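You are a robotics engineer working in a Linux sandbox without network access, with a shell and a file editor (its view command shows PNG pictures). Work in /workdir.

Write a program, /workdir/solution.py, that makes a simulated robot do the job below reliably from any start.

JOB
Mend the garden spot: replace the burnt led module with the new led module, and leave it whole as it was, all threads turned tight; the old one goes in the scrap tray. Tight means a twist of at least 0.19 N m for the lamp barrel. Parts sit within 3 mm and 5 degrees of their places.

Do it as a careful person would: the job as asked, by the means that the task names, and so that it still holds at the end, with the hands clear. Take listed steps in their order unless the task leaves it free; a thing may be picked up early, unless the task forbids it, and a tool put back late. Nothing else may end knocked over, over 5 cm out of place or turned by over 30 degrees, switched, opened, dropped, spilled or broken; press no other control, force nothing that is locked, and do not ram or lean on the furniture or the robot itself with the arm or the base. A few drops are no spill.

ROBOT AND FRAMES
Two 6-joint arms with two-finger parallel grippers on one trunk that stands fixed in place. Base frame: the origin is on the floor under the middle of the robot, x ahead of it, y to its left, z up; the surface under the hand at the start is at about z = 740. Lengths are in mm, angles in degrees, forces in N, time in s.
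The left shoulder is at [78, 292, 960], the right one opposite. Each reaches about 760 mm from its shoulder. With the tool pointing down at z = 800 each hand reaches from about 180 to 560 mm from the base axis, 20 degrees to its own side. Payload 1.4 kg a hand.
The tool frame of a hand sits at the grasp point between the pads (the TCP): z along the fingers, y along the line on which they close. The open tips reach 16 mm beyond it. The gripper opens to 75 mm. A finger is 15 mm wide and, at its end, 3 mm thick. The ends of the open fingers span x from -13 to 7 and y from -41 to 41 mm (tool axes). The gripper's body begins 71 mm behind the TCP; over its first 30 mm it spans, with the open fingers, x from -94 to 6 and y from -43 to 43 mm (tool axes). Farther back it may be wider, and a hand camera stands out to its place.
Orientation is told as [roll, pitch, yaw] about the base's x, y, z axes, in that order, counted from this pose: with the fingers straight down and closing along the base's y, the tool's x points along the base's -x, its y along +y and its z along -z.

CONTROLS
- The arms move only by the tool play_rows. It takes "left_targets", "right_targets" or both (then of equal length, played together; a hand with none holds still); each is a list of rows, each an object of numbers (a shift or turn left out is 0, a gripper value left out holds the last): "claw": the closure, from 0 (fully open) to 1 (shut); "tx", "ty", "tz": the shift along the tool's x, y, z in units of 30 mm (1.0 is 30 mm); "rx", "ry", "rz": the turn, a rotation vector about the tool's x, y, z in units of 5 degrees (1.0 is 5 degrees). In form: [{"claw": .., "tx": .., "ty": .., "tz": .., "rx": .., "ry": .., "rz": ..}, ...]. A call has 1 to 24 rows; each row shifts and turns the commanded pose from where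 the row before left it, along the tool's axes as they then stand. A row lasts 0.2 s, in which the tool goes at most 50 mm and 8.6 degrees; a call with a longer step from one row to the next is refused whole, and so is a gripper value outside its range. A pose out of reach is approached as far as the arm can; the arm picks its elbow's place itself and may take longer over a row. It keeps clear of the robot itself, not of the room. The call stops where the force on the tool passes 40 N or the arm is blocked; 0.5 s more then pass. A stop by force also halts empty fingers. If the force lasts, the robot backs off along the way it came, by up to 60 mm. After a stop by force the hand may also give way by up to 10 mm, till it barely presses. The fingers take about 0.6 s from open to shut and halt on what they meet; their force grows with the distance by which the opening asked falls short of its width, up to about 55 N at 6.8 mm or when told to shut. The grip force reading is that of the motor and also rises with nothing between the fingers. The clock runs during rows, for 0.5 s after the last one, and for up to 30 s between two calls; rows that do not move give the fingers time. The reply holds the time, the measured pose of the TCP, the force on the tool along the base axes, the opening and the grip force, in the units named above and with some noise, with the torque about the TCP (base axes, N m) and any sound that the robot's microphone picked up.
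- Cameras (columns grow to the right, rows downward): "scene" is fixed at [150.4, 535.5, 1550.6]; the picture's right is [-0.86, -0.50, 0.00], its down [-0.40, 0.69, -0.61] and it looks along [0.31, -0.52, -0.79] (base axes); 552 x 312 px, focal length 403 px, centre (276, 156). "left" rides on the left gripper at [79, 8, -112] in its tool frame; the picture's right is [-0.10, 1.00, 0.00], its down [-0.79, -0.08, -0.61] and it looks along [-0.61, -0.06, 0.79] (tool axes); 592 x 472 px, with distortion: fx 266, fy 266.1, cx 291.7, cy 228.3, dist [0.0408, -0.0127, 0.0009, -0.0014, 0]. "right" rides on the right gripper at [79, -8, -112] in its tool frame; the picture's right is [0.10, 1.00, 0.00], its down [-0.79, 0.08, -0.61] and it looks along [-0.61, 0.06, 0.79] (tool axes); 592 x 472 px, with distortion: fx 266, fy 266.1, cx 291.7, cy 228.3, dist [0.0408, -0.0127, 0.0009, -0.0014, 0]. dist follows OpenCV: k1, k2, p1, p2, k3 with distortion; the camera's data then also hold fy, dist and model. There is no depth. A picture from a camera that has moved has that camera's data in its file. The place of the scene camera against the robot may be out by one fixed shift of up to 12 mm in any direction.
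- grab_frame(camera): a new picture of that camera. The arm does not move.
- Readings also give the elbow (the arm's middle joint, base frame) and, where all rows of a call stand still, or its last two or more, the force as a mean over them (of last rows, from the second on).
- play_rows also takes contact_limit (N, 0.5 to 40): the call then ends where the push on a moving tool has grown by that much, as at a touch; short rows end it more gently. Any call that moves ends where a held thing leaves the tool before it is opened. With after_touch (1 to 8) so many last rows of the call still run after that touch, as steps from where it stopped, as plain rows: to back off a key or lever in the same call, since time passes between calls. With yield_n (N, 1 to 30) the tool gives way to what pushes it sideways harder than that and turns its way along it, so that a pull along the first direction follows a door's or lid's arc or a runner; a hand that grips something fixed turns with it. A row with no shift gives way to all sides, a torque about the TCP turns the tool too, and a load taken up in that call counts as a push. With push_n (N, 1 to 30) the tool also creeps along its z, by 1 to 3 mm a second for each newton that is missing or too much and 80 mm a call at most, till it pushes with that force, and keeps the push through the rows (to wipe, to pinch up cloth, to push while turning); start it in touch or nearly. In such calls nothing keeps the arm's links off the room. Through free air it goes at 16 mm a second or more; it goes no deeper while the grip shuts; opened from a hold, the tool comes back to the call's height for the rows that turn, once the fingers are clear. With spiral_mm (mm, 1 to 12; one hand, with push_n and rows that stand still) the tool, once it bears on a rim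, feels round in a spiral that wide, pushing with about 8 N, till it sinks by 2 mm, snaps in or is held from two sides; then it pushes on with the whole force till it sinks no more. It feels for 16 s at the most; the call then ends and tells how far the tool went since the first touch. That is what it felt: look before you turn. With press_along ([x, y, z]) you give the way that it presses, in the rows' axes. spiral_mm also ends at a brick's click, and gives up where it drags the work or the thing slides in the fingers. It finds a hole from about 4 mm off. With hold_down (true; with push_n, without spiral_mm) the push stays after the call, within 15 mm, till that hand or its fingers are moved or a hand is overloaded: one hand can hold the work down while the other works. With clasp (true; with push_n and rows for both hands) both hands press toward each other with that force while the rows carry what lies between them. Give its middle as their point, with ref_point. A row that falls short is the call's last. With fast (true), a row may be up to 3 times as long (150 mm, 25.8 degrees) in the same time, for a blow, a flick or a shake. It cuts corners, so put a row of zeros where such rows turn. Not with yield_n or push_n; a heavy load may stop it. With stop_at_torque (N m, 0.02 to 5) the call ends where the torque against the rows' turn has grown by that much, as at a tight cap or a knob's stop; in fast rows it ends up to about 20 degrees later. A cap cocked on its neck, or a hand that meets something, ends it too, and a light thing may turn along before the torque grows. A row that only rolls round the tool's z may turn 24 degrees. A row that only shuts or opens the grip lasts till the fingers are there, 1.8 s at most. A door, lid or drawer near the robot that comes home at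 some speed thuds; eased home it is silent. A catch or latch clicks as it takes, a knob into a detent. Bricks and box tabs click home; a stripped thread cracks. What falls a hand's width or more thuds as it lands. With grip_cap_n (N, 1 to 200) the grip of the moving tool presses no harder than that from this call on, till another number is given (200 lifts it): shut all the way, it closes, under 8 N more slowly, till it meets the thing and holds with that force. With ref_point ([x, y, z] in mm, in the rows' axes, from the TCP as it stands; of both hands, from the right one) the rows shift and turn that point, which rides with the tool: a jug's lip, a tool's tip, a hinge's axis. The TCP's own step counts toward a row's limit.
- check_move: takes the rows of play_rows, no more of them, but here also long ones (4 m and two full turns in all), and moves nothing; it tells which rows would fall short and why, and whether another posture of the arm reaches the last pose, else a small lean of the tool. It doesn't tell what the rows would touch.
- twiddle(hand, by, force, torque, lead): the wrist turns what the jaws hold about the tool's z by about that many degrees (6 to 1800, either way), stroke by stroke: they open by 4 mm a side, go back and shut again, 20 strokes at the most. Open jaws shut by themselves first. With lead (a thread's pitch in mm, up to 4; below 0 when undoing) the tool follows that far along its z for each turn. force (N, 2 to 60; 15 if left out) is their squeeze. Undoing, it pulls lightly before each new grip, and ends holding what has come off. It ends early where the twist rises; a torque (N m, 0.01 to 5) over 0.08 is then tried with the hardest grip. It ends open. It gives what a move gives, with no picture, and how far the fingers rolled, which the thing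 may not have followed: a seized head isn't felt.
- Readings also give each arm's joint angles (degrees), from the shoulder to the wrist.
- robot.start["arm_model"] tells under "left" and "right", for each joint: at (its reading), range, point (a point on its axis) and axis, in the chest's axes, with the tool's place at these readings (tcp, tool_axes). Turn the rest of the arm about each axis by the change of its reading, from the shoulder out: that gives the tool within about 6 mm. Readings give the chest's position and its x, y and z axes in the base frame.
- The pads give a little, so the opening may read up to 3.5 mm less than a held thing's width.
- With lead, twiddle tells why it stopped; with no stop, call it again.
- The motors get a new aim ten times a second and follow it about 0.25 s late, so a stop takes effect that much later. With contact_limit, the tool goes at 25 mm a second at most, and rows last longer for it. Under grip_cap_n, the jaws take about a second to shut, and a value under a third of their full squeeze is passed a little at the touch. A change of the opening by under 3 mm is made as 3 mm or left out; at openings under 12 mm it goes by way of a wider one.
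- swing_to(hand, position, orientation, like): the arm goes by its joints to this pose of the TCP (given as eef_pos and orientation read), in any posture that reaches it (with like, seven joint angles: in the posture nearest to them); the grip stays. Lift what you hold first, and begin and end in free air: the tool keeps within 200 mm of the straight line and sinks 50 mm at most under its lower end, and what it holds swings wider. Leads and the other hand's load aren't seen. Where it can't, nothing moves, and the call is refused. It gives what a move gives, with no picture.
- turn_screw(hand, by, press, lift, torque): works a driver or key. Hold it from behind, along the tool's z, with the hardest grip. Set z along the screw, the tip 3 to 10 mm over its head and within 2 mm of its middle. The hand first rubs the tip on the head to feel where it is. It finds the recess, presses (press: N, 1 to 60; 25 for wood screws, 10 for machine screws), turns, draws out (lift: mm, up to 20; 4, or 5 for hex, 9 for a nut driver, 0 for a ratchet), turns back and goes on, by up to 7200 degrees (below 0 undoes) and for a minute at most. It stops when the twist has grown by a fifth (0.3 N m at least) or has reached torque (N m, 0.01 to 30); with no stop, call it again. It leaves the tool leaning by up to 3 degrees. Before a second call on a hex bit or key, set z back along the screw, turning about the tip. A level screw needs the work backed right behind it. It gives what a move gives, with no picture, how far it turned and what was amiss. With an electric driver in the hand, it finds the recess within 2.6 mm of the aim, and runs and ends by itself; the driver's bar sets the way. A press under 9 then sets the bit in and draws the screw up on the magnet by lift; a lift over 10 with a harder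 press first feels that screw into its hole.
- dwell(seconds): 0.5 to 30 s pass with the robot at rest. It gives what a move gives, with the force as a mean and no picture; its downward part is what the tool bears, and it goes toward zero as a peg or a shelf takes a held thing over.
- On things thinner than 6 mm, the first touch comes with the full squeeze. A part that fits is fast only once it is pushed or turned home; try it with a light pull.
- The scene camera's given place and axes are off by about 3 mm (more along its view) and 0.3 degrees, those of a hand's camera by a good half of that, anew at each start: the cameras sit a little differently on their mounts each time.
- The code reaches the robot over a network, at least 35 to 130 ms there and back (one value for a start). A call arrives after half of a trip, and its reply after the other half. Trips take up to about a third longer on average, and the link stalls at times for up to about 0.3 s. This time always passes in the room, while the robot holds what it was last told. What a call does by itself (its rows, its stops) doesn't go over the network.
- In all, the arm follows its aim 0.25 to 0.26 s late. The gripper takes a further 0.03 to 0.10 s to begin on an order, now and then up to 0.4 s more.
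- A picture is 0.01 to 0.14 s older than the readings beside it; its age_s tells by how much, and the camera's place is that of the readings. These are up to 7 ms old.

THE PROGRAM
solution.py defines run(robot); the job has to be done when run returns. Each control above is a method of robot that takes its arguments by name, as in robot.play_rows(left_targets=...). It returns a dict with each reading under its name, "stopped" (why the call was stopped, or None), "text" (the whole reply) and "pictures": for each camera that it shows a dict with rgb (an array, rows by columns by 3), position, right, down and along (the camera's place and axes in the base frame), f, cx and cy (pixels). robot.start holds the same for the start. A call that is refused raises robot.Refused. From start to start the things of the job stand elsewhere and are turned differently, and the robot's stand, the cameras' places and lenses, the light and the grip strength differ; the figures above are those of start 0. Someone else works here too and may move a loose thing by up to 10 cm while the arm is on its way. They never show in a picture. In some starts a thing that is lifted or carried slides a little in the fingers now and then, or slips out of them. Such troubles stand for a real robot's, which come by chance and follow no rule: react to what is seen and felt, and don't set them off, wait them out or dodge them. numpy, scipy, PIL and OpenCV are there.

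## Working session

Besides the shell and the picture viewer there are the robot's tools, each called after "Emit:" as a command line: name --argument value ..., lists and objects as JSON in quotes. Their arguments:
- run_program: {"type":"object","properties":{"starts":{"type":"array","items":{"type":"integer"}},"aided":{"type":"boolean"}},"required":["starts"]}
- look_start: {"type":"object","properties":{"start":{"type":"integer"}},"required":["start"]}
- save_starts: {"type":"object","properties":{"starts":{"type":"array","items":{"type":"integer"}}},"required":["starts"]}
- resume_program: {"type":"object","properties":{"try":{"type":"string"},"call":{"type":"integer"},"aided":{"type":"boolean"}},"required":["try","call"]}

Start 0 reads:
clock: 0.0
left_eef_pos: [279.0, 185.3, 1016.9]
left_orientation: [-0.3, -0.4, -0.5]
left_contact_force: [0.2, 0.6, 1.2]
left_torque: [-0.01, -0.01, -0.01]
left_finger_gap: 74.9
left_grasp_force: 0.0
left_joint angles: [23.5, 3.3, 0.0, 92.8, 83.5, 89.9, 23.1]
left_elbow: [92.0, 286.1, 1224.1]
right_eef_pos: [266.2, -60.5, 1017.4]
right_orientation: [0.6, 0.0, 0.6]
right_contact_force: [-0.9, -0.8, -0.3]
right_torque: [0.0, -0.03, 0.0]
right_finger_gap: 74.9
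right_grasp_force: 0.1
right_joint angles: [43.6, 16.9, 0.0, 76.6, 86.1, 89.6, 43.0]
right_elbow: [130.1, -233.0, 1212.9]
chest position: [0.2, -0.1, 960.0]
chest axes: [[1.0, -0.0002, 0.0], [0.0002, 1.0, 0.0], [0.0, 0.0, 1.0]]
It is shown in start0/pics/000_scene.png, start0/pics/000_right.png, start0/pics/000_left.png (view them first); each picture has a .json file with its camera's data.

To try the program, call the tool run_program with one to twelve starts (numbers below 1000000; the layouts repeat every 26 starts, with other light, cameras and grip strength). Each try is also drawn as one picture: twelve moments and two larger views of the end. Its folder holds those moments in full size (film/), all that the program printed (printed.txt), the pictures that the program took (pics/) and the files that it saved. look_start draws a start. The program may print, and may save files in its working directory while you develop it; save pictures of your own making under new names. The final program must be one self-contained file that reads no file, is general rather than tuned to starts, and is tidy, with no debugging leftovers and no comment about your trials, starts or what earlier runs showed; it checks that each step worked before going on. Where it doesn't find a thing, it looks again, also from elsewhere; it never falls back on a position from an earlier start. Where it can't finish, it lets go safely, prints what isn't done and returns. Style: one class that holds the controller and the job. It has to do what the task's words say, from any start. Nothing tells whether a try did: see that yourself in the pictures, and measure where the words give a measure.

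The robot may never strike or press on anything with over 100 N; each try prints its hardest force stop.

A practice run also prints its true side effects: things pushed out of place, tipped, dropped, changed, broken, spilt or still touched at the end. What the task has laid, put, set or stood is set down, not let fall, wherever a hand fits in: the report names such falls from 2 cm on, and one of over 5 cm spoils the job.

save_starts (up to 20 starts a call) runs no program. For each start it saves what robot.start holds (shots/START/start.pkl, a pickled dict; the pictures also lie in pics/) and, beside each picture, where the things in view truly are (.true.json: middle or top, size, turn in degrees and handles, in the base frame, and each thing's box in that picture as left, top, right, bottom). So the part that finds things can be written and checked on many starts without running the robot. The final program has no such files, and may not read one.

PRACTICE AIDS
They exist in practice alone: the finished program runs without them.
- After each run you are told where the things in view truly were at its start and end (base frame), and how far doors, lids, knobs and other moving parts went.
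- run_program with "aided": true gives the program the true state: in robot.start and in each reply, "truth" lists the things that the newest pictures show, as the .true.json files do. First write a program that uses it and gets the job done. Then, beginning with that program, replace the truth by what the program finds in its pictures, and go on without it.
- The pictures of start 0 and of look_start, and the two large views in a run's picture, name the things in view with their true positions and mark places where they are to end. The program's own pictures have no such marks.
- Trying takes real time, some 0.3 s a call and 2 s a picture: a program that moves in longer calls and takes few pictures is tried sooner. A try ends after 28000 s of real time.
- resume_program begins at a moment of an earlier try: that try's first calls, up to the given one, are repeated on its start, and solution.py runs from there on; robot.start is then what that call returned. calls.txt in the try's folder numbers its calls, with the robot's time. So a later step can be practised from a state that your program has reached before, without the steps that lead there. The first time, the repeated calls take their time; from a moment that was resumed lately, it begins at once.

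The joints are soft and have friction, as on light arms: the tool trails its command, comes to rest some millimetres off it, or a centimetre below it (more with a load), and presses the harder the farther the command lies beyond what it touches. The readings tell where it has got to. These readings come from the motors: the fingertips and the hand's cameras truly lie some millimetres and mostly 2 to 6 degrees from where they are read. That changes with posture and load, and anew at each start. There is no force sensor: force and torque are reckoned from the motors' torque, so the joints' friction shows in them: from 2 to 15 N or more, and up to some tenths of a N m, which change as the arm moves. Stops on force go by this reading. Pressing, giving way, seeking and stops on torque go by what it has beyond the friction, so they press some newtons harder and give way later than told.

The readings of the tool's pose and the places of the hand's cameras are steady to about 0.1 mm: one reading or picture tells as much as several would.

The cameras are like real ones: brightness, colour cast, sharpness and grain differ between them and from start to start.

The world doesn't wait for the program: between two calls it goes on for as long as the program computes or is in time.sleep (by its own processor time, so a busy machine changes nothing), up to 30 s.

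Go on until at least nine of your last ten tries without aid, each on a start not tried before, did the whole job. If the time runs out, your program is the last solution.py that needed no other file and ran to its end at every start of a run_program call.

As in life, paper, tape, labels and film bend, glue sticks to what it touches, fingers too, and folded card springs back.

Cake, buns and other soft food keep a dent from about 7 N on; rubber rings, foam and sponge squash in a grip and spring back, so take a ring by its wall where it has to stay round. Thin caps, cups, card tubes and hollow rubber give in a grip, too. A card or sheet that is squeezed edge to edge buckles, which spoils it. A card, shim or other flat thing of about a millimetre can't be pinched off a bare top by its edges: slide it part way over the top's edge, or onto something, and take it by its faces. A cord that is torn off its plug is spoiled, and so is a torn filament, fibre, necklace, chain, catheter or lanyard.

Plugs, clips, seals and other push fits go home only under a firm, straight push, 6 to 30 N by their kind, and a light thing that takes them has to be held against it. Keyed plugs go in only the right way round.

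```bash
cd /workdir; ls -laR . | head -50; for f in start0/pics/*.json; do echo $f; cat $f; echo; done; nproc; free -g; python3 -V
```

```text
.:
total 16
drwxr-xr-x  4 agent agent 4096 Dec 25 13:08 .
drwxr-xr-x 22 root  root  4096 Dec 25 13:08 ..
drwxr-xr-x  2 agent agent 4096 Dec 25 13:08 pics
drwxr-xr-x  3 agent agent 4096 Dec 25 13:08 start0

./pics:
total 8
drwxr-xr-x 2 agent agent 4096 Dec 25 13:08 .
drwxr-xr-x 4 agent agent 4096 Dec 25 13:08 ..

./start0:
total 12
drwxr-xr-x 3 agent agent 4096 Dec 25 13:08 .
drwxr-xr-x 4 agent agent 4096 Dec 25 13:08 ..
drwxr-xr-x 2 agent agent 4096 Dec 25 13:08 pics

./start0/pics:
total 916
drwxr-xr-x 2 agent agent   4096 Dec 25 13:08 .
drwxr-xr-x 3 agent agent   4096 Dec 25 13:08 ..
-rw-r--r-- 1 agent agent    274 Jan  1  1970 000_left.json
-rw-r--r-- 1 agent agent 292524 Jan  1  1970 000_left.png
-rw-r--r-- 1 agent agent    272 Jan  1  1970 000_right.json
-rw-r--r-- 1 agent agent 388098 Jan  1  1970 000_right.png
-rw-r--r-- 1 agent agent    196 Jan  1  1970 000_scene.json
-rw-r--r-- 1 agent agent 232820 Jan  1  1970 000_scene.png
start0/pics/000_left.json
{"position": [199.1, 194.6, 1128.4], "right": [0.105, 0.9945, -0.005], "down": [0.782, -0.0794, 0.6183], "along": [0.6144, -0.0688, -0.7859], "f": 266.0, "cx": 291.7, "cy": 228.3, "fy": 266.1, "dist": [0.0408, -0.0127, 0.0009, -0.0014, 0], "model": "radial", "age_s": 0.042}
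start0/pics/000_right.json
{"position": [187.3, -69.8, 1129.5], "right": [-0.1088, 0.994, 0.0097], "down": [0.7854, 0.08, 0.6138], "along": [0.6093, 0.0744, -0.7895], "f": 266.0, "cx": 291.7, "cy": 228.3, "fy": 266.1, "dist": [0.0408, -0.0127, 0.0009, -0.0014, 0], "model": "radial", "age_s": 0.017}
start0/pics/000_scene.json
{"position": [150.4, 535.5, 1550.6], "right": [-0.8637, -0.5041, 0.0], "down": [-0.4006, 0.6863, -0.6071], "along": [0.306, -0.5243, -0.7946], "f": 402.9, "cx": 276.0, "cy": 156.0, "age_s": 0.068}
2
               total        used        free      shared  buff/cache   available
Mem:               3           0           3           0           0           3
Swap:              0           0           0
Python 3.13.15
```

View /workdir/start0/pics/000_scene.png

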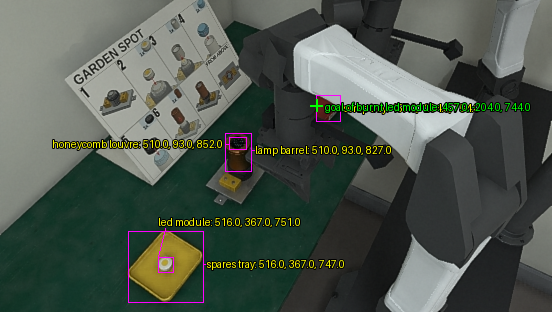

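View /workdir/start0/pics/000_right.png

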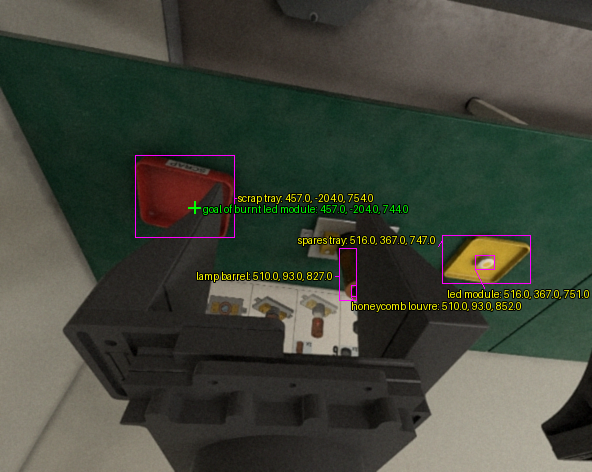

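View /workdir/start0/pics/000_left.png

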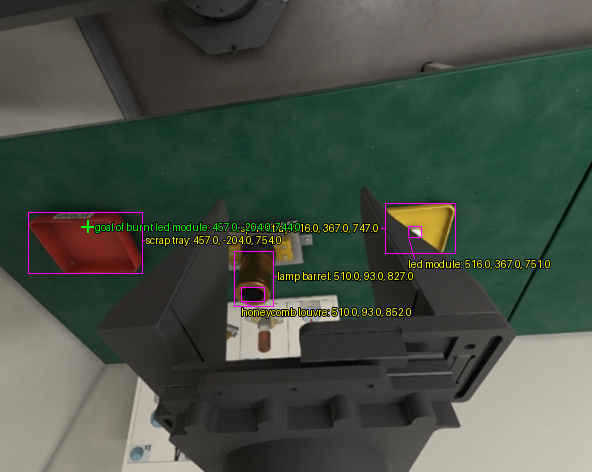

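Emit:
save_starts --starts '[0,1,2,3,4,5,6,7,8,9,10,11,12]'

```text
shots/0: start.pkl, pics/000_scene.true.json, pics/000_right.true.json, pics/000_left.true.json
shots/1: start.pkl, pics/000_scene.true.json, pics/000_right.true.json, pics/000_left.true.json
shots/2: start.pkl, pics/000_scene.true.json, pics/000_right.true.json, pics/000_left.true.json
shots/3: start.pkl, pics/000_scene.true.json, pics/000_right.true.json, pics/000_left.true.json
shots/4: start.pkl, pics/000_scene.true.json, pics/000_right.true.json, pics/000_left.true.json
shots/5: start.pkl, pics/000_scene.true.json, pics/000_right.true.json, pics/000_left.true.json
shots/6: start.pkl, pics/000_scene.true.json, pics/000_right.true.json, pics/000_left.true.json
shots/7: start.pkl, pics/000_scene.true.json, pics/000_right.true.json, pics/000_left.true.json
shots/8: start.pkl, pics/000_scene.true.json, pics/000_right.true.json, pics/000_left.true.json
shots/9: start.pkl, pics/000_scene.true.json, pics/000_right.true.json, pics/000_left.true.json
shots/10: start.pkl, pics/000_scene.true.json, pics/000_right.true.json, pics/000_left.true.json
shots/11: start.pkl, pics/000_scene.true.json, pics/000_right.true.json, pics/000_left.true.json
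shots/12: start.pkl, pics/000_scene.true.json, pics/000_right.true.json, pics/000_left.true.json
```

Emit:
look_start --start 1

```text
clock: 0.0
left_eef_pos: [288.1, 271.4, 1016.7]
left_orientation: [-0.1, -0.4, -0.4]
left_contact_force: [0.1, 0.0, -0.1]
left_torque: [0.03, -0.03, -0.02]
left_finger_gap: 74.9
left_grasp_force: 0.0
left_joint angles: [6.0, 0.5, 0.0, 95.7, 83.5, 90.0, 5.6]
left_elbow: [82.0, 298.2, 1224.0]
right_eef_pos: [267.6, -54.4, 1017.2]
right_orientation: [0.6, 0.0, 0.5]
right_contact_force: [-0.7, -0.2, -0.1]
right_torque: [-0.03, 0.0, 0.0]
right_finger_gap: 74.9
right_grasp_force: 0.1
right_joint angles: [44.1, 18.2, 0.0, 74.8, 86.6, 89.6, 43.6]
right_elbow: [133.1, -229.1, 1211.0]
chest position: [0.0, 0.1, 960.1]
chest axes: [[1.0, -0.0002, 0.0], [0.0002, 1.0, 0.0], [0.0, 0.0, 1.0]]
pictures: runs/002_start1/pics/000_scene.png, runs/002_start1/pics/000_right.png, runs/002_start1/pics/000_left.png
```

Emit:
save_starts --starts '[13,14,15,16,17,18,19,20,21,22,23,24,25]'

```text
shots/13: start.pkl, pics/000_scene.true.json, pics/000_right.true.json, pics/000_left.true.json
shots/14: start.pkl, pics/000_scene.true.json, pics/000_right.true.json, pics/000_left.true.json
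shots/15: start.pkl, pics/000_scene.true.json, pics/000_right.true.json, pics/000_left.true.json
shots/16: start.pkl, pics/000_scene.true.json, pics/000_right.true.json, pics/000_left.true.json
shots/17: start.pkl, pics/000_scene.true.json, pics/000_right.true.json, pics/000_left.true.json
shots/18: start.pkl, pics/000_scene.true.json, pics/000_right.true.json, pics/000_left.true.json
shots/19: start.pkl, pics/000_scene.true.json, pics/000_right.true.json, pics/000_left.true.json
shots/20: start.pkl, pics/000_scene.true.json, pics/000_right.true.json, pics/000_left.true.json
shots/21: start.pkl, pics/000_scene.true.json, pics/000_right.true.json, pics/000_left.true.json
shots/22: start.pkl, pics/000_scene.true.json, pics/000_right.true.json, pics/000_left.true.json
shots/23: start.pkl, pics/000_scene.true.json, pics/000_right.true.json, pics/000_left.true.json
shots/24: start.pkl, pics/000_scene.true.json, pics/000_right.true.json, pics/000_left.true.json
shots/25: start.pkl, pics/000_scene.true.json, pics/000_right.true.json, pics/000_left.true.json
```

```bash
cd /workdir; ls shots/0/pics; for f in shots/0/pics/*.true.json; do echo $f; cat $f; echo; done; python3 -c "
import pickle
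s=pickle.load(open('shots/0/start.pkl','rb'))
for k,v in s.items():
    if k=='pictures':
        for c,p in v.items(): print(c,{a:(b if a!='rgb' else b.shape) for a,b in p.items()})
    else: print(k,repr(v))
"
```

```text
000_left.json
000_left.png
000_left.true.json
000_right.json
000_right.png
000_right.true.json
000_scene.json
000_scene.png
000_scene.true.json
shots/0/pics/000_left.true.json
{"time_s": 0.0, "things": [{"name": "led module", "centre": [516.0, 367.0, 751.0], "size": [28.0, 28.0, 14.0], "yaw": -92.0, "tilt": 0, "foot_top_z": [744.0, 758.0], "box": [408, 226, 421, 237]}, {"name": "honeycomb louvre", "centre": [510.0, 93.0, 852.0], "size": [43.0, 43.0, 12.0], "yaw": -90.0, "tilt": 0, "foot_top_z": [846.0, 858.0], "box": [241, 287, 264, 301]}, {"name": "lamp barrel", "centre": [510.0, 93.0, 827.0], "size": [54.0, 54.0, 70.0], "yaw": -90.0, "tilt": 0, "foot_top_z": [792.0, 862.0], "box": [234, 251, 273, 306]}, {"name": "scrap tray", "top": [457.0, -204.0, 744.0], "size": [134.0, 114.0], "yaw": -96.0}, {"name": "scrap tray", "centre": [457.0, -204.0, 754.0], "size": [140.0, 120.0, 28.0], "yaw": -96.0, "tilt": 0, "foot_top_z": [740.0, 768.0], "box": [28, 212, 142, 273]}, {"name": "spares tray", "centre": [516.0, 367.0, 747.0], "size": [120.0, 110.0, 14.0], "yaw": -92.0, "tilt": 0, "foot_top_z": [740.0, 754.0], "box": [385, 203, 455, 253]}]}
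shots/0/pics/000_right.true.json
{"time_s": 0.0, "things": [{"name": "led module", "centre": [516.0, 367.0, 751.0], "size": [28.0, 28.0, 14.0], "yaw": -92.0, "tilt": 0, "foot_top_z": [744.0, 758.0], "box": [475, 255, 494, 269]}, {"name": "honeycomb louvre", "centre": [510.0, 93.0, 852.0], "size": [43.0, 43.0, 12.0], "yaw": -90.0, "tilt": 0, "foot_top_z": [846.0, 858.0], "box": [351, 285, 356, 296]}, {"name": "lamp barrel", "centre": [510.0, 93.0, 827.0], "size": [54.0, 54.0, 70.0], "yaw": -90.0, "tilt": 0, "foot_top_z": [792.0, 862.0], "box": [339, 248, 356, 300]}, {"name": "scrap tray", "top": [457.0, -204.0, 744.0], "size": [134.0, 114.0], "yaw": -96.0}, {"name": "scrap tray", "centre": [457.0, -204.0, 754.0], "size": [140.0, 120.0, 28.0], "yaw": -96.0, "tilt": 0, "foot_top_z": [740.0, 768.0], "box": [135, 155, 234, 237]}, {"name": "spares tray", "centre": [516.0, 367.0, 747.0], "size": [120.0, 110.0, 14.0], "yaw": -92.0, "tilt": 0, "foot_top_z": [740.0, 754.0], "box": [442, 235, 530, 283]}]}
shots/0/pics/000_scene.true.json
{"time_s": 0.0, "things": [{"name": "led module", "centre": [516.0, 367.0, 751.0], "size": [28.0, 28.0, 14.0], "yaw": -92.0, "tilt": 0, "foot_top_z": [744.0, 758.0], "box": [158, 257, 173, 272]}, {"name": "honeycomb louvre", "centre": [510.0, 93.0, 852.0], "size": [43.0, 43.0, 12.0], "yaw": -90.0, "tilt": 0, "foot_top_z": [846.0, 858.0], "box": [229, 137, 246, 149]}, {"name": "lamp barrel", "centre": [510.0, 93.0, 827.0], "size": [54.0, 54.0, 70.0], "yaw": -90.0, "tilt": 0, "foot_top_z": [792.0, 862.0], "box": [225, 133, 251, 171]}, {"name": "scrap tray", "top": [457.0, -204.0, 744.0], "size": [134.0, 114.0], "yaw": -96.0}, {"name": "scrap tray", "centre": [457.0, -204.0, 754.0], "size": [140.0, 120.0, 28.0], "yaw": -96.0, "tilt": 0, "foot_top_z":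 [740.0, 768.0], "box": [316, 95, 340, 121]}, {"name": "spares tray", "centre": [516.0, 367.0, 747.0], "size": [120.0, 110.0, 14.0], "yaw": -92.0, "tilt": 0, "foot_top_z": [740.0, 754.0], "box": [128, 231, 203, 302]}]}
stopped None
text 'clock: 0.0\nleft_eef_pos: [279.0, 185.3, 1016.9]\nleft_orientation: [-0.3, -0.4, -0.5]\nleft_contact_force: [0.2, 0.6, 1.2]\nleft_torque: [-0.01, -0.01, -0.01]\nleft_finger_gap: 74.9\nleft_grasp_force: 0.0\nleft_joint angles: [23.5, 3.3, 0.0, 92.8, 83.5, 89.9, 23.1]\nleft_elbow: [92.0, 286.1, 1224.1]\nright_eef_pos: [266.2, -60.5, 1017.4]\nright_orientation: [0.6, 0.0, 0.6]\nright_contact_force: [-0.9, -0.8, -0.3]\nright_torque: [0.0, -0.03, 0.0]\nright_finger_gap: 74.9\nright_grasp_force: 0.1\nright_joint angles: [43.6, 16.9, 0.0, 76.6, 86.1, 89.6, 43.0]\nright_elbow: [130.1, -233.0, 1212.9]\nchest position: [0.2, -0.1, 960.0]\nchest axes: [[1.0, -0.0002, 0.0], [0.0002, 1.0, 0.0], [0.0, 0.0, 1.0]]'
clock 0.0
left_eef_pos [279.0, 185.3, 1016.9]
left_orientation [-0.3, -0.4, -0.5]
left_contact_force [0.2, 0.6, 1.2]
left_torque [-0.01, -0.01, -0.01]
left_finger_gap 74.9
left_grasp_force 0.0
left_joint angles [23.5, 3.3, 0.0, 92.8, 83.5, 89.9, 23.1]
left_elbow [92.0, 286.1, 1224.1]
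right_eef_pos [266.2, -60.5, 1017.4]
right_orientation [0.6, 0.0, 0.6]
right_contact_force [-0.9, -0.8, -0.3]
right_torque [0.0, -0.03, 0.0]
right_finger_gap 74.9
right_grasp_force 0.1
right_joint angles [43.6, 16.9, 0.0, 76.6, 86.1, 89.6, 43.0]
right_elbow [130.1, -233.0, 1212.9]
chest position [0.2, -0.1, 960.0]
chest axes [[1.0, -0.0002, 0.0], [0.0002, 1.0, 0.0], [0.0, 0.0, 1.0]]
scene {'position': array([ 150.4,  535.5, 1550.6]), 'right': array([-0.8637, -0.5041,  0.    ]), 'down': array([-0.4006,  0.6863, -0.6071]), 'along': array([ 0.306 , -0.5243, -0.7946]), 'f': 402.9, 'cx': 276.0, 'cy': 156.0, 'age_s': 0.068, 'rgb': (312, 552, 3)}
right {'position': array([ 187.3,  -69.8, 1129.5]), 'right': array([-0.1088,  0.994 ,  0.0097]), 'down': array([0.7854, 0.08  , 0.6138]), 'along': array([ 0.6093,  0.0744, -0.7895]), 'f': 266.0, 'cx': 291.7, 'cy': 228.3, 'fy': 266.1, 'dist': array([ 0.0408, -0.0127,  0.0009, -0.0014,  0.    ]), 'model': 'radial', 'age_s': 0.017, 'rgb': (472, 592, 3)}
left {'position': array([ 199.1,  194.6, 1128.4]), 'right': array([ 0.105 ,  0.9945, -0.005 ]), 'down': array([ 0.782 , -0.0794,  0.6183]), 'along': array([ 0.6144, -0.0688, -0.7859]), 'f': 266.0, 'cx': 291.7, 'cy': 228.3, 'fy': 266.1, 'dist': array([ 0.0408, -0.0127,  0.0009, -0.0014,  0.    ]), 'model': 'radial', 'age_s': 0.042, 'rgb': (472, 592, 3)}
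arm_model {'left': {'at': [23.55, 3.26, 0.0, 92.79, 83.49, 89.87, 23.1], 'range': [[-148.0, 173.0], [-88.0, 118.0], [0.0, 0.0], [2.0, 175.0], [-88.0, 88.0], [2.0, 178.0], [-118.0, 118.0]], 'point': [[60.0, 300.0, -40.9], [78.3, 292.0, 0.0], [78.3, 292.0, 0.0], [92.1, 286.0, 263.6], [321.2, 186.1, 297.4], [358.0, 170.1, 223.8], [322.0, 185.7, 188.1]], 'axis': [[0.0, 0.0, -1.0], [0.3995, 0.9167, 0.0], [0.0, 0.0, 0.0], [0.3995, 0.9167, 0.0], [0.3995, 0.9167, 0.0], [0.9167, -0.3995, 0.0081], [-0.0065, 0.0052, 1.0]], 'slides': [False, False, False, False, False, False, False], 'tcp': [278.9, 185.4, 56.8], 'tool_axes': [[-1.0, 0.0078, -0.0066], [0.0078, 1.0, -0.0052], [0.0065, -0.0052, -1.0]]}, 'right': {'at': [43.6, 16.88, 0.0, 76.62, 86.09, 89.57, 42.96], 'range': [[-148.0, 173.0], [-88.0, 118.0], [0.0, 0.0], [2.0, 175.0], [-88.0, 88.0], [2.0, 178.0], [-118.0, 118.0]], 'point': [[60.0, -300.0, -40.9], [74.5, -286.2, 0.0], [74.5, -286.2, 0.0], [130.0, -233.3, 252.6], [309.7, -62.1, 297.6], [338.7, -34.6, 223.8], [310.1, -61.4, 188.3]], 'axis': [[0.0, 0.0, 1.0], [-0.6896, 0.7242, 0.0], [0.0, 0.0, 0.0], [-0.6896, 0.7242, 0.0], [-0.6896, 0.7242, 0.0], [-0.7241, -0.6896, -0.0072], [0.0001, 0.0104, -0.9999]], 'slides': [False, False, False, False, False, False, False], 'tcp': [266.2, -60.6, 57.3], 'tool_axes': [[-0.9999, -0.0112, -0.0002], [-0.0112, 0.9999, 0.0104], [0.0001, 0.0104, -0.9999]]}}
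```

```bash
cd /workdir; python3 -c "
import json,pickle,numpy as np
from PIL import Image
for s in range(26):
    d={}
    for c in ['scene','left','right']:
        for t in json.load(open(f'shots/{s}/pics/000_{c}.true.json'))['things']:
            if 'centre' in t: d[t['name']]=(t['centre'],t['size'],t['yaw'])
    st=pickle.load(open(f'shots/{s}/start.pkl','rb'))
    print(s, st['left_eef_pos'], st['right_eef_pos'], st['pictures']['scene']['position'])
    for k in sorted(d): print('    ',k,d[k])
ims=[Image.open(f'shots/{s}/pics/000_scene.png') for s in range(26)]
for k in range(3):
    W=Image.new('RGB',(552*3,312*3))
    for i,im in enumerate(ims[k*9:k*9+9]): W.paste(im,((i%3)*552,(i//3)*312))
    W.save(f'pics/scenes{k}.png')
"
```

```text
0 [279.0, 185.3, 1016.9] [266.2, -60.5, 1017.4] [ 150.4  535.5 1550.6]
     honeycomb louvre ([510.0, 93.0, 852.0], [43.0, 43.0, 12.0], -90.0)
     lamp barrel ([510.0, 93.0, 827.0], [54.0, 54.0, 70.0], -90.0)
     led module ([516.0, 367.0, 751.0], [28.0, 28.0, 14.0], -92.0)
     scrap tray ([457.0, -204.0, 754.0], [140.0, 120.0, 28.0], -96.0)
     spares tray ([516.0, 367.0, 747.0], [120.0, 110.0, 14.0], -92.0)
1 [288.1, 271.4, 1016.7] [267.6, -54.4, 1017.2] [  83.8  860.2 1187.6]
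     honeycomb louvre ([360.0, 93.0, 852.0], [43.0, 43.0, 12.0], -90.0)
     lamp barrel ([360.0, 93.0, 827.0], [54.0, 54.0, 70.0], -90.0)
     leaflet ([593.0, 124.0, 873.0], [420.0, 193.0, 265.0], -89.0)
     led module ([379.0, 380.0, 751.0], [28.0, 28.0, 14.0], -58.0)
     scrap tray ([400.0, -119.0, 754.0], [140.0, 120.0, 28.0], -89.0)
     spares tray ([379.0, 380.0, 747.0], [120.0, 110.0, 14.0], -58.0)
2 [253.1, 106.8, 1016.9] [265.3, -64.0, 1017.5] [ 143.   553.9 1551.1]
     honeycomb louvre ([460.0, 43.0, 852.0], [43.0, 43.0, 12.0], -90.0)
     lamp barrel ([460.0, 43.0, 827.0], [54.0, 54.0, 70.0], -90.0)
     led module ([497.0, 335.0, 751.0], [28.0, 28.0, 14.0], -51.0)
     scrap tray ([473.0, -274.0, 754.0], [140.0, 120.0, 28.0], -116.0)
     spares tray ([497.0, 335.0, 747.0], [120.0, 110.0, 14.0], -51.0)
3 [278.3, 188.5, 1016.5] [267.7, -60.0, 1016.9] [  66.2  716.8 1347.1]
     honeycomb louvre ([410.0, 93.0, 852.0], [43.0, 43.0, 12.0], -90.0)
     lamp barrel ([410.0, 93.0, 827.0], [54.0, 54.0, 70.0], -90.0)
     leaflet ([655.0, 68.0, 873.0], [420.0, 193.0, 265.0], -93.0)
     led module ([443.0, 356.0, 751.0], [28.0, 28.0, 14.0], -121.0)
     scrap tray ([380.0, -137.0, 754.0], [140.0, 120.0, 28.0], -79.0)
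     spares tray ([443.0, 356.0, 747.0], [120.0, 110.0, 14.0], -121.0)
4 [312.3, 241.0, 1016.9] [270.8, -40.6, 1017.2] [-7.0000e-01  7.5510e+02  1.4019e+03]
     honeycomb louvre ([410.0, 93.0, 852.0], [43.0, 43.0, 12.0], -90.0)
     lamp barrel ([410.0, 93.0, 827.0], [54.0, 54.0, 70.0], -90.0)
     leaflet ([656.0, 177.0, 873.0], [420.0, 193.0, 265.0], -92.0)
     led module ([341.0, 381.0, 751.0], [28.0, 28.0, 14.0], -104.0)
     scrap tray ([525.0, -193.0, 754.0], [140.0, 120.0, 28.0], -104.0)
     spares tray ([341.0, 381.0, 747.0], [120.0, 110.0, 14.0], -104.0)
5 [306.9, 252.1, 1016.6] [400.0, -298.8, 884.6] [-119.   910.1 1545.8]
     daylight lens ([360.0, 93.0, 842.0], [43.0, 43.0, 21.0], -90.0)
     honeycomb louvre ([360.0, 93.0, 852.0], [43.0, 43.0, 12.0], -90.0)
     lamp barrel ([360.0, 93.0, 827.0], [54.0, 54.0, 70.0], -90.0)
     leaflet ([608.0, 76.0, 873.0], [420.0, 193.0, 265.0], -88.0)
     led module ([386.0, 300.0, 751.0], [28.0, 28.0, 14.0], -59.0)
     scrap tray ([297.0, -177.0, 754.0], [140.0, 120.0, 28.0], -56.0)
     spares tray ([386.0, 300.0, 747.0], [120.0, 110.0, 14.0], -59.0)
6 [263.9, 69.9, 1017.2] [294.5, -157.8, 1017.3] [-377.1 1040.7 1760. ]
     daylight lens ([360.0, -7.0, 842.0], [43.0, 43.0, 21.0], -90.0)
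     honeycomb louvre ([360.0, -7.0, 852.0], [43.0, 43.0, 12.0], -90.0)
     lamp barrel ([360.0, -7.0, 827.0], [54.0, 54.0, 70.0], -90.0)
     leaflet ([604.0, -27.0, 873.0], [420.0, 193.0, 265.0], -93.0)
     led module ([340.0, 171.0, 751.0], [28.0, 28.0, 14.0], -54.0)
     scrap tray ([331.0, -324.0, 754.0], [140.0, 120.0, 28.0], -122.0)
     spares tray ([340.0, 171.0, 747.0], [120.0, 110.0, 14.0], -54.0)
7 [262.8, 79.5, 1016.8] [253.7, -102.4, 1017.0] [-257.2 1237.9 1774.8]
     honeycomb louvre ([360.0, -7.0, 852.0], [43.0, 43.0, 12.0], -90.0)
     lamp barrel ([360.0, -7.0, 827.0], [54.0, 54.0, 70.0], -90.0)
     leaflet ([595.0, 24.0, 873.0], [420.0, 193.0, 265.0], -88.0)
     led module ([299.0, 307.0, 751.0], [28.0, 28.0, 14.0], -122.0)
     scrap tray ([309.0, -331.0, 754.0], [140.0, 120.0, 28.0], -74.0)
     spares tray ([299.0, 307.0, 747.0], [120.0, 110.0, 14.0], -122.0)
8 [314.4, 238.8, 1016.9] [400.2, -298.5, 884.7] [ 136.4 -104.1 1727.3]
     daylight lens ([410.0, 93.0, 842.0], [43.0, 43.0, 21.0], -90.0)
     honeycomb louvre ([410.0, 93.0, 852.0], [43.0, 43.0, 12.0], -90.0)
     lamp barrel ([410.0, 93.0, 827.0], [54.0, 54.0, 70.0], -90.0)
     leaflet ([652.0, 53.0, 873.0], [420.0, 193.0, 265.0], -88.0)
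     led module ([443.0, 366.0, 751.0], [28.0, 28.0, 14.0], -108.0)
     scrap tray ([400.0, -115.0, 754.0], [140.0, 120.0, 28.0], -86.0)
     spares tray ([443.0, 366.0, 747.0], [120.0, 110.0, 14.0], -108.0)
9 [311.6, 245.9, 1017.0] [269.8, -49.1, 1017.1] [ 192.5   10.7 1775.9]
     daylight lens ([460.0, 93.0, 842.0], [43.0, 43.0, 21.0], -90.0)
     honeycomb louvre ([460.0, 93.0, 852.0], [43.0, 43.0, 12.0], -90.0)
     lamp barrel ([460.0, 93.0, 827.0], [54.0, 54.0, 70.0], -90.0)
     leaflet ([704.0, 122.0, 873.0], [420.0, 193.0, 265.0], -92.0)
     led module ([495.0, 315.0, 751.0], [28.0, 28.0, 14.0], -62.0)
     scrap tray ([588.0, -207.0, 754.0], [140.0, 120.0, 28.0], -66.0)
     spares tray ([495.0, 315.0, 747.0], [120.0, 110.0, 14.0], -62.0)
10 [315.4, 238.4, 1016.9] [264.2, -68.6, 1017.2] [ 168.9  902.  1091.6]
     honeycomb louvre ([410.0, 93.0, 852.0], [43.0, 43.0, 12.0], -90.0)
     lamp barrel ([410.0, 93.0, 827.0], [54.0, 54.0, 70.0], -90.0)
     leaflet ([652.0, 123.0, 873.0], [420.0, 193.0, 265.0], -90.0)
     led module ([394.0, 395.0, 751.0], [28.0, 28.0, 14.0], -110.0)
     scrap tray ([436.0, -177.0, 754.0], [140.0, 120.0, 28.0], -78.0)
     spares tray ([394.0, 395.0, 747.0], [120.0, 110.0, 14.0], -110.0)
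11 [285.1, 174.6, 1017.0] [259.4, -90.2, 1016.6] [-250.  1257.  1837.2]
     daylight lens ([360.0, 43.0, 842.0], [43.0, 43.0, 21.0], -90.0)
     honeycomb louvre ([360.0, 43.0, 852.0], [43.0, 43.0, 12.0], -90.0)
     lamp barrel ([360.0, 43.0, 827.0], [54.0, 54.0, 70.0], -90.0)
     leaflet ([599.0, 57.0, 873.0], [420.0, 193.0, 265.0], -91.0)
     led module ([329.0, 364.0, 751.0], [28.0, 28.0, 14.0], -86.0)
     scrap tray ([367.0, -211.0, 754.0], [140.0, 120.0, 28.0], -102.0)
     spares tray ([329.0, 364.0, 747.0], [120.0, 110.0, 14.0], -86.0)
12 [303.3, 138.6, 1017.3] [298.1, -151.0, 1017.2] [ 164.3  701.7 1356.5]
     honeycomb louvre ([460.0, -7.0, 852.0], [43.0, 43.0, 12.0], -90.0)
     lamp barrel ([460.0, -7.0, 827.0], [54.0, 54.0, 70.0], -90.0)
     led module ([430.0, 308.0, 751.0], [28.0, 28.0, 14.0], -54.0)
     scrap tray ([461.0, -339.0, 754.0], [140.0, 120.0, 28.0], -63.0)
     spares tray ([430.0, 308.0, 747.0], [120.0, 110.0, 14.0], -54.0)
13 [279.3, 186.1, 1016.8] [266.9, -65.1, 1017.2] [ 259.4  721.1 1377.9]
     honeycomb louvre ([460.0, 93.0, 852.0], [43.0, 43.0, 12.0], -90.0)
     lamp barrel ([460.0, 93.0, 827.0], [54.0, 54.0, 70.0], -90.0)
     led module ([421.0, 309.0, 751.0], [28.0, 28.0, 14.0], -104.0)
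     scrap tray ([474.0, -212.0, 754.0], [140.0, 120.0, 28.0], -124.0)
     spares tray ([421.0, 309.0, 747.0], [120.0, 110.0, 14.0], -104.0)
14 [261.2, 85.3, 1017.0] [306.1, -137.3, 1017.5] [  80.5 -241.3 1742.3]
     daylight lens ([360.0, -7.0, 842.0], [43.0, 43.0, 21.0], -90.0)
     honeycomb louvre ([360.0, -7.0, 852.0], [43.0, 43.0, 12.0], -90.0)
     lamp barrel ([360.0, -7.0, 827.0], [54.0, 54.0, 70.0], -90.0)
     leaflet ([593.0, -108.0, 873.0], [420.0, 193.0, 265.0], -90.0)
     led module ([469.0, 263.0, 751.0], [28.0, 28.0, 14.0], -67.0)
     scrap tray ([310.0, -295.0, 754.0], [140.0, 120.0, 28.0], -100.0)
     spares tray ([469.0, 263.0, 747.0], [120.0, 110.0, 14.0], -67.0)
15 [262.7, 73.9, 1017.5] [296.4, -154.2, 1016.9] [  40.3  709.5 1292.5]
     daylight lens ([360.0, -7.0, 842.0], [43.0, 43.0, 21.0], -90.0)
     honeycomb louvre ([360.0, -7.0, 852.0], [43.0, 43.0, 12.0], -90.0)
     lamp barrel ([360.0, -7.0, 827.0], [54.0, 54.0, 70.0], -90.0)
     leaflet ([606.0, 57.0, 873.0], [420.0, 193.0, 265.0], -90.0)
     led module ([314.0, 244.0, 751.0], [28.0, 28.0, 14.0], -113.0)
     scrap tray ([481.0, -298.0, 754.0], [140.0, 120.0, 28.0], -66.0)
     spares tray ([314.0, 244.0, 747.0], [120.0, 110.0, 14.0], -113.0)
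16 [290.3, 164.6, 1016.8] [266.9, -65.1, 1017.1] [  -3.8  744.6 1177.7]
     honeycomb louvre ([410.0, 93.0, 852.0], [43.0, 43.0, 12.0], -90.0)
     lamp barrel ([410.0, 93.0, 827.0], [54.0, 54.0, 70.0], -90.0)
     leaflet ([652.0, 113.0, 873.0], [420.0, 193.0, 265.0], -90.0)
     led module ([426.0, 296.0, 751.0], [28.0, 28.0, 14.0], -113.0)
     scrap tray ([541.0, -205.0, 754.0], [140.0, 120.0, 28.0], -124.0)
     spares tray ([426.0, 296.0, 747.0], [120.0, 110.0, 14.0], -113.0)
17 [252.9, 109.2, 1016.6] [263.1, -78.6, 1017.2] [-184.7  833.9 1556.5]
     honeycomb louvre ([510.0, 43.0, 852.0], [43.0, 43.0, 12.0], -90.0)
     lamp barrel ([510.0, 43.0, 827.0], [54.0, 54.0, 70.0], -90.0)
     led module ([488.0, 329.0, 751.0], [28.0, 28.0, 14.0], -110.0)
     scrap tray ([519.0, -259.0, 754.0], [140.0, 120.0, 28.0], -58.0)
     spares tray ([488.0, 329.0, 747.0], [120.0, 110.0, 14.0], -110.0)
18 [262.2, 75.7, 1017.4] [293.0, -160.3, 1017.0] [ 119.6  594.8 1349.6]
     honeycomb louvre ([410.0, -57.0, 852.0], [43.0, 43.0, 12.0], -90.0)
     lamp barrel ([410.0, -57.0, 827.0], [54.0, 54.0, 70.0], -90.0)
     leaflet ([651.0, 19.0, 873.0], [420.0, 193.0, 265.0], -87.0)
     led module ([376.0, 218.0, 751.0], [28.0, 28.0, 14.0], -84.0)
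     scrap tray ([356.0, -374.0, 754.0], [140.0, 120.0, 28.0], -96.0)
     spares tray ([376.0, 218.0, 747.0], [120.0, 110.0, 14.0], -84.0)
19 [289.1, 168.9, 1017.0] [269.9, -39.7, 1017.4] [ 217.8  653.8 1405.2]
     honeycomb louvre ([460.0, 93.0, 852.0], [43.0, 43.0, 12.0], -90.0)
     lamp barrel ([460.0, 93.0, 827.0], [54.0, 54.0, 70.0], -90.0)
     led module ([426.0, 290.0, 751.0], [28.0, 28.0, 14.0], -96.0)
     scrap tray ([443.0, -121.0, 754.0], [140.0, 120.0, 28.0], -94.0)
     spares tray ([426.0, 290.0, 747.0], [120.0, 110.0, 14.0], -96.0)
20 [306.5, 138.2, 1016.8] [258.3, -92.2, 1016.9] [-113.8  843.3 1591.4]
     daylight lens ([360.0, -7.0, 842.0], [43.0, 43.0, 21.0], -90.0)
     honeycomb louvre ([360.0, -7.0, 852.0], [43.0, 43.0, 12.0], -90.0)
     lamp barrel ([360.0, -7.0, 827.0], [54.0, 54.0, 70.0], -90.0)
     leaflet ([604.0, -54.0, 873.0], [420.0, 193.0, 265.0], -89.0)
     led module ([329.0, 256.0, 751.0], [28.0, 28.0, 14.0], -84.0)
     scrap tray ([317.0, -238.0, 754.0], [140.0, 120.0, 28.0], -103.0)
     spares tray ([329.0, 256.0, 747.0], [120.0, 110.0, 14.0], -84.0)
21 [292.3, 166.6, 1016.7] [400.2, -301.4, 884.5] [  23.7  955.2 1567.5]
     honeycomb louvre ([460.0, 93.0, 852.0], [43.0, 43.0, 12.0], -90.0)
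     lamp barrel ([460.0, 93.0, 827.0], [54.0, 54.0, 70.0], -90.0)
     leaflet ([700.0, 180.0, 873.0], [420.0, 193.0, 265.0], -87.0)
     led module ([422.0, 355.0, 751.0], [28.0, 28.0, 14.0], -123.0)
     scrap tray ([459.0, -191.0, 754.0], [140.0, 120.0, 28.0], -87.0)
     spares tray ([422.0, 355.0, 747.0], [120.0, 110.0, 14.0], -123.0)
22 [287.1, 174.0, 1016.6] [268.6, -50.0, 1017.5] [-289.8 1161.  1881.4]
     daylight lens ([360.0, 43.0, 842.0], [43.0, 43.0, 21.0], -90.0)
     honeycomb louvre ([360.0, 43.0, 852.0], [43.0, 43.0, 12.0], -90.0)
     lamp barrel ([360.0, 43.0, 827.0], [54.0, 54.0, 70.0], -90.0)
     leaflet ([607.0, 132.0, 873.0], [420.0, 193.0, 265.0], -92.0)
     led module ([317.0, 331.0, 751.0], [28.0, 28.0, 14.0], -108.0)
     scrap tray ([327.0, -254.0, 754.0], [140.0, 120.0, 28.0], -112.0)
     spares tray ([317.0, 331.0, 747.0], [120.0, 110.0, 14.0], -108.0)
23 [265.4, 71.0, 1017.2] [292.8, -163.5, 1016.7] [-130.5  743.6 1668.5]
     honeycomb louvre ([460.0, -7.0, 852.0], [43.0, 43.0, 12.0], -90.0)
     lamp barrel ([460.0, -7.0, 827.0], [54.0, 54.0, 70.0], -90.0)
     led module ([421.0, 216.0, 751.0], [28.0, 28.0, 14.0], -77.0)
     scrap tray ([520.0, -318.0, 754.0], [140.0, 120.0, 28.0], -121.0)
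     spares tray ([421.0, 216.0, 747.0], [120.0, 110.0, 14.0], -77.0)
24 [304.8, 142.8, 1016.9] [261.1, -83.8, 1017.2] [  83.5  697.2 1333. ]
     honeycomb louvre ([410.0, 43.0, 852.0], [43.0, 43.0, 12.0], -90.0)
     lamp barrel ([410.0, 43.0, 827.0], [54.0, 54.0, 70.0], -90.0)
     leaflet ([665.0, 10.0, 873.0], [420.0, 193.0, 265.0], -90.0)
     led module ([387.0, 317.0, 751.0], [28.0, 28.0, 14.0], -112.0)
     scrap tray ([404.0, -143.0, 754.0], [140.0, 120.0, 28.0], -83.0)
     spares tray ([387.0, 317.0, 747.0], [120.0, 110.0, 14.0], -112.0)
25 [262.4, 82.7, 1016.6] [305.2, -138.6, 1016.8] [-400.7 1004.  1931.3]
     honeycomb louvre ([410.0, -7.0, 852.0], [43.0, 43.0, 12.0], -90.0)
     lamp barrel ([410.0, -7.0, 827.0], [54.0, 54.0, 70.0], -90.0)
     leaflet ([652.0, -6.0, 873.0], [420.0, 193.0, 265.0], -88.0)
     led module ([499.0, 301.0, 751.0], [28.0, 28.0, 14.0], -101.0)
     scrap tray ([438.0, -341.0, 754.0], [140.0, 120.0, 28.0], -66.0)
     spares tray ([499.0, 301.0, 747.0], [120.0, 110.0, 14.0], -101.0)
```

View /workdir/pics/scenes0.png

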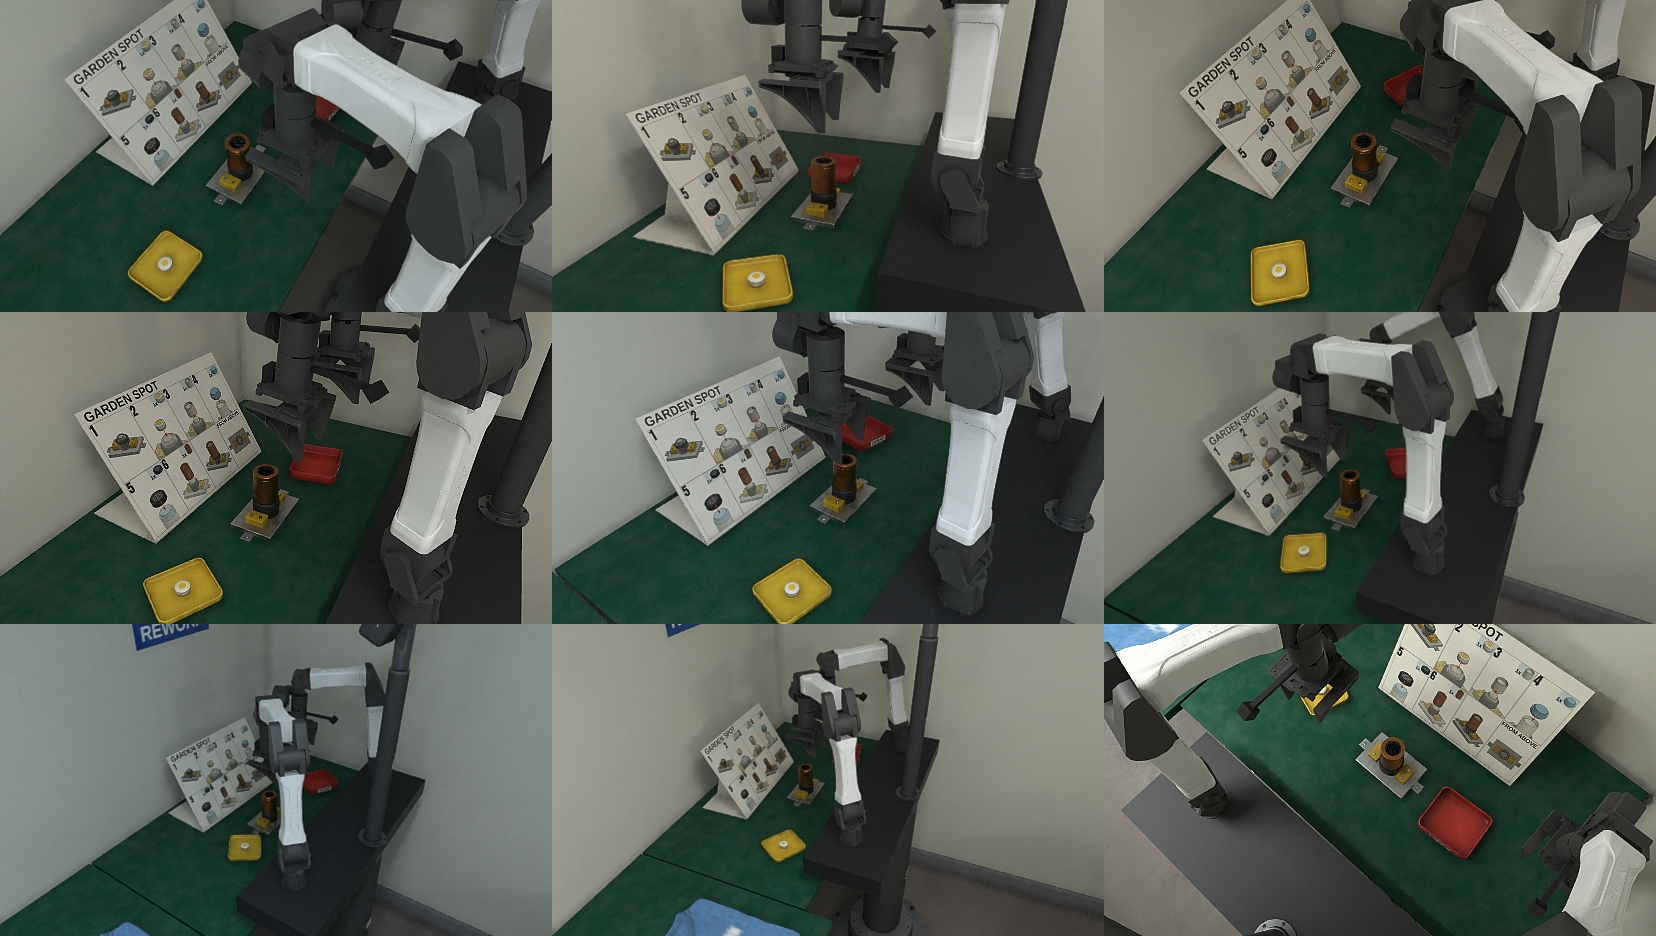

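```bash
cd /workdir; cat > solution.py <<'EOF'
import numpy as np
def show(r, h='left'):
    print(r['clock'], r[h+'_eef_pos'], r[h+'_orientation'], r[h+'_contact_force'], r[h+'_torque'], r[h+'_joint angles'], r['stopped'], list(r.get('pictures',{})))
def run(robot):
    print(robot.start.get('truth'))
    print([a for a in dir(robot) if not a.startswith('_')])
    r=robot.swing_to(hand='right', position=[300,-300,950], orientation=[0,0,0]); print(r['text'])
    for p,o in [([420,93,980],[0,-20,0]),([500,40,960],[0,-20,0]),([500,160,960],[0,-20,0]),([500,100,900],[0,-30,0]),([330,93,900],[0,0,0]),([410,93,900],[0,0,0]),([410,93,930],[0,20,0]),([300,93,800],[0,-20,0])]:
        try:
            r=robot.swing_to(hand='left', position=p, orientation=o); show(r)
            r=robot.grab_frame(camera='left'); show(r); print(r['text'])
        except robot.Refused as e:
            print('refused',p,o,e)
        if p[0]==410 and p[2]==930:
            r=robot.swing_to(hand='left', position=[280,93,930], orientation=[0,0,0]); show(r)
    r=robot.grab_frame(camera='scene')
    r=robot.play_rows(left_targets=[{'tz':-1}]*2); print(r['text']); print(r.keys(), r['pictures'].keys())
    for i in range(3):
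        r=robot.play_rows(left_targets=[{'tz':0}]*2); show(r)
EOF
```

```text
(no output)
```

Emit:
run_program --starts '[3]' --aided true

```text
start 3: the program crashed; ended at 3 s after 3 calls; force stops 0; side effects: none; picture: runs/004_start3/film.png
truly, at the start (base frame, mm): led module middle [443.0, 356.0, 751.0], turned -121.0 degrees; honeycomb louvre middle [410.0, 93.0, 852.0], turned -90.0 degrees; lamp barrel middle [410.0, 93.0, 827.0], turned -90.0 degrees; scrap tray top [380.0, -137.0, 744.0], turned -79.0 degrees; scrap tray middle [380.0, -137.0, 754.0], turned -79.0 degrees; spares tray middle [443.0, 356.0, 747.0], turned -121.0 degrees; leaflet middle [655.0, 68.0, 873.0], turned -93.0 degrees
truly, at the end (base frame, mm): led module middle [443.0, 356.0, 751.0], turned -121.0 degrees; daylight lens middle [410.0, 93.0, 842.0], turned -90.0 degrees; honeycomb louvre middle [410.0, 93.0, 852.0], turned -90.0 degrees; lamp barrel middle [410.0, 93.0, 827.0], turned -90.0 degrees; scrap tray top [380.0, -137.0, 744.0], turned -79.0 degrees; scrap tray middle [380.0, -137.0, 754.0], turned -79.0 degrees; leaflet middle [655.0, 68.0, 873.0], turned -93.0 degrees; spares tray middle [443.0, 356.0, 747.0], turned -121.0 degrees
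[{'name': 'led module', 'centre': [443.0, 356.0, 751.0], 'size': [28.0, 28.0, 14.0], 'yaw': -121.0, 'tilt': 0, 'foot_top_z': [744.0, 758.0]}, {'name': 'honeycomb louvre', 'centre': [410.0, 93.0, 852.0], 'size': [43.0, 43.0, 12.0], 'yaw': -90.0, 'tilt': 0, 'foot_top_z': [846.0, 858.0]}, {'name': 'lamp barrel', 'centre': [410.0, 93.0, 827.0], 'size': [54.0, 54.0, 70.0], 'yaw': -90.0, 'tilt': 0, 'foot_top_z': [792.0, 862.0]}, {'name': 'scrap tray', 'top': [380.0, -137.0, 744.0], 'size': [134.0, 114.0], 'yaw': -79.0}, {'name': 'scrap tray', 'centre': [380.0, -137.0, 754.0], 'size': [140.0, 120.0, 28.0], 'yaw': -79.0, 'tilt': 0, 'foot_top_z': [740.0, 768.0]}, {'name': 'spares tray', 'centre': [443.0, 356.0, 747.0], 'size': [120.0, 110.0, 14.0], 'yaw': -121.0, 'tilt': 0, 'foot_top_z': [740.0, 754.0]}, {'name': 'leaflet', 'centre': [655.0, 68.0, 873.0], 'size': [420.0, 193.0, 265.0], 'yaw': -93.0, 'tilt': 0, 'foot_top_z': [740.0, 1005.0]}]
['Refused', 'start']
clock: 1.3
left_eef_pos: [278.2, 188.4, 1016.5]
left_orientation: [0.2, -0.6, -0.7]
left_contact_force: [-1.2, -0.1, 0.3]
left_torque: [0.01, -0.03, -0.03]
left_finger_gap: 74.9
left_grasp_force: 0.1
left_joint angles: [23.4, 2.9, 0.0, 93.2, 83.4, 90.4, 22.7]
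left_elbow: [91.1, 287.0, 1224.2]
right_eef_pos: [295.6, -299.0, 951.1]
right_orientation: [-0.4, 1.1, -2.0]
right_contact_force: [1.3, -0.7, 0.5]
right_torque: [0.03, -0.03, -0.03]
right_finger_gap: 74.9
right_grasp_force: 0.0
right_joint angles: [0.2, 3.1, 0.0, 108.3, 69.7, 90.4, 2.2]
right_elbow: [94.0, -299.9, 1224.1]
chest position: [0.0, -0.0, 960.1]
chest axes: [[1.0, -0.0001, 0.0], [0.0001, 1.0, 0.0], [0.0, 0.0, 1.0]]
2.4 [412.2, 94.4, 979.8] [0.0, -18.1, -1.2] [-1.1, -0.3, -0.8] [0.04, 0.03, -0.02] [30.9, 24.1, 0.0, 74.7, 65.3, 98.9, 28.6] None []
Traceback (most recent call last):
  File "solution.py", line 11, in run
    r=robot.grab_frame(camera='left'); show(r); print(r['text'])
                                       ~~~~^^^
  File "solution.py", line 3, in show
    print(r['clock'], r[h+'_eef_pos'], r[h+'_orientation'], r[h+'_contact_force'], r[h+'_torque'], r[h+'_joint angles'], r['stopped'], list(r.get('pictures',{})))
          ~^^^^^^^^^
KeyError: 'clock'
```

```bash
cd /workdir; sed -i "s/r=robot.grab_frame(camera='left'); show(r); print(r\['text'\])/r=robot.grab_frame(camera='left'); print(r['text'], r.keys())/" solution.py; ls -R runs/004_start3; cat runs/004_start3/calls.txt
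```

```text
runs/004_start3:
calls.txt
film
film.png
pics
printed.txt
solution.py

runs/004_start3/film:
00_0s.png
01_0s.png
02_0s.png
03_0s.png
04_0s.png
05_0s.png
06_3s.png
07_3s.png
08_3s.png
09_3s.png
10_3s.png
11_3s.png

runs/004_start3/pics:
000_left.json
000_left.png
000_right.json
000_right.png
000_scene.json
000_scene.png
003_left.json
003_left.png
1 1.3 s swing_to
2 2.4 s swing_to
3 2.6 s grab_frame
```

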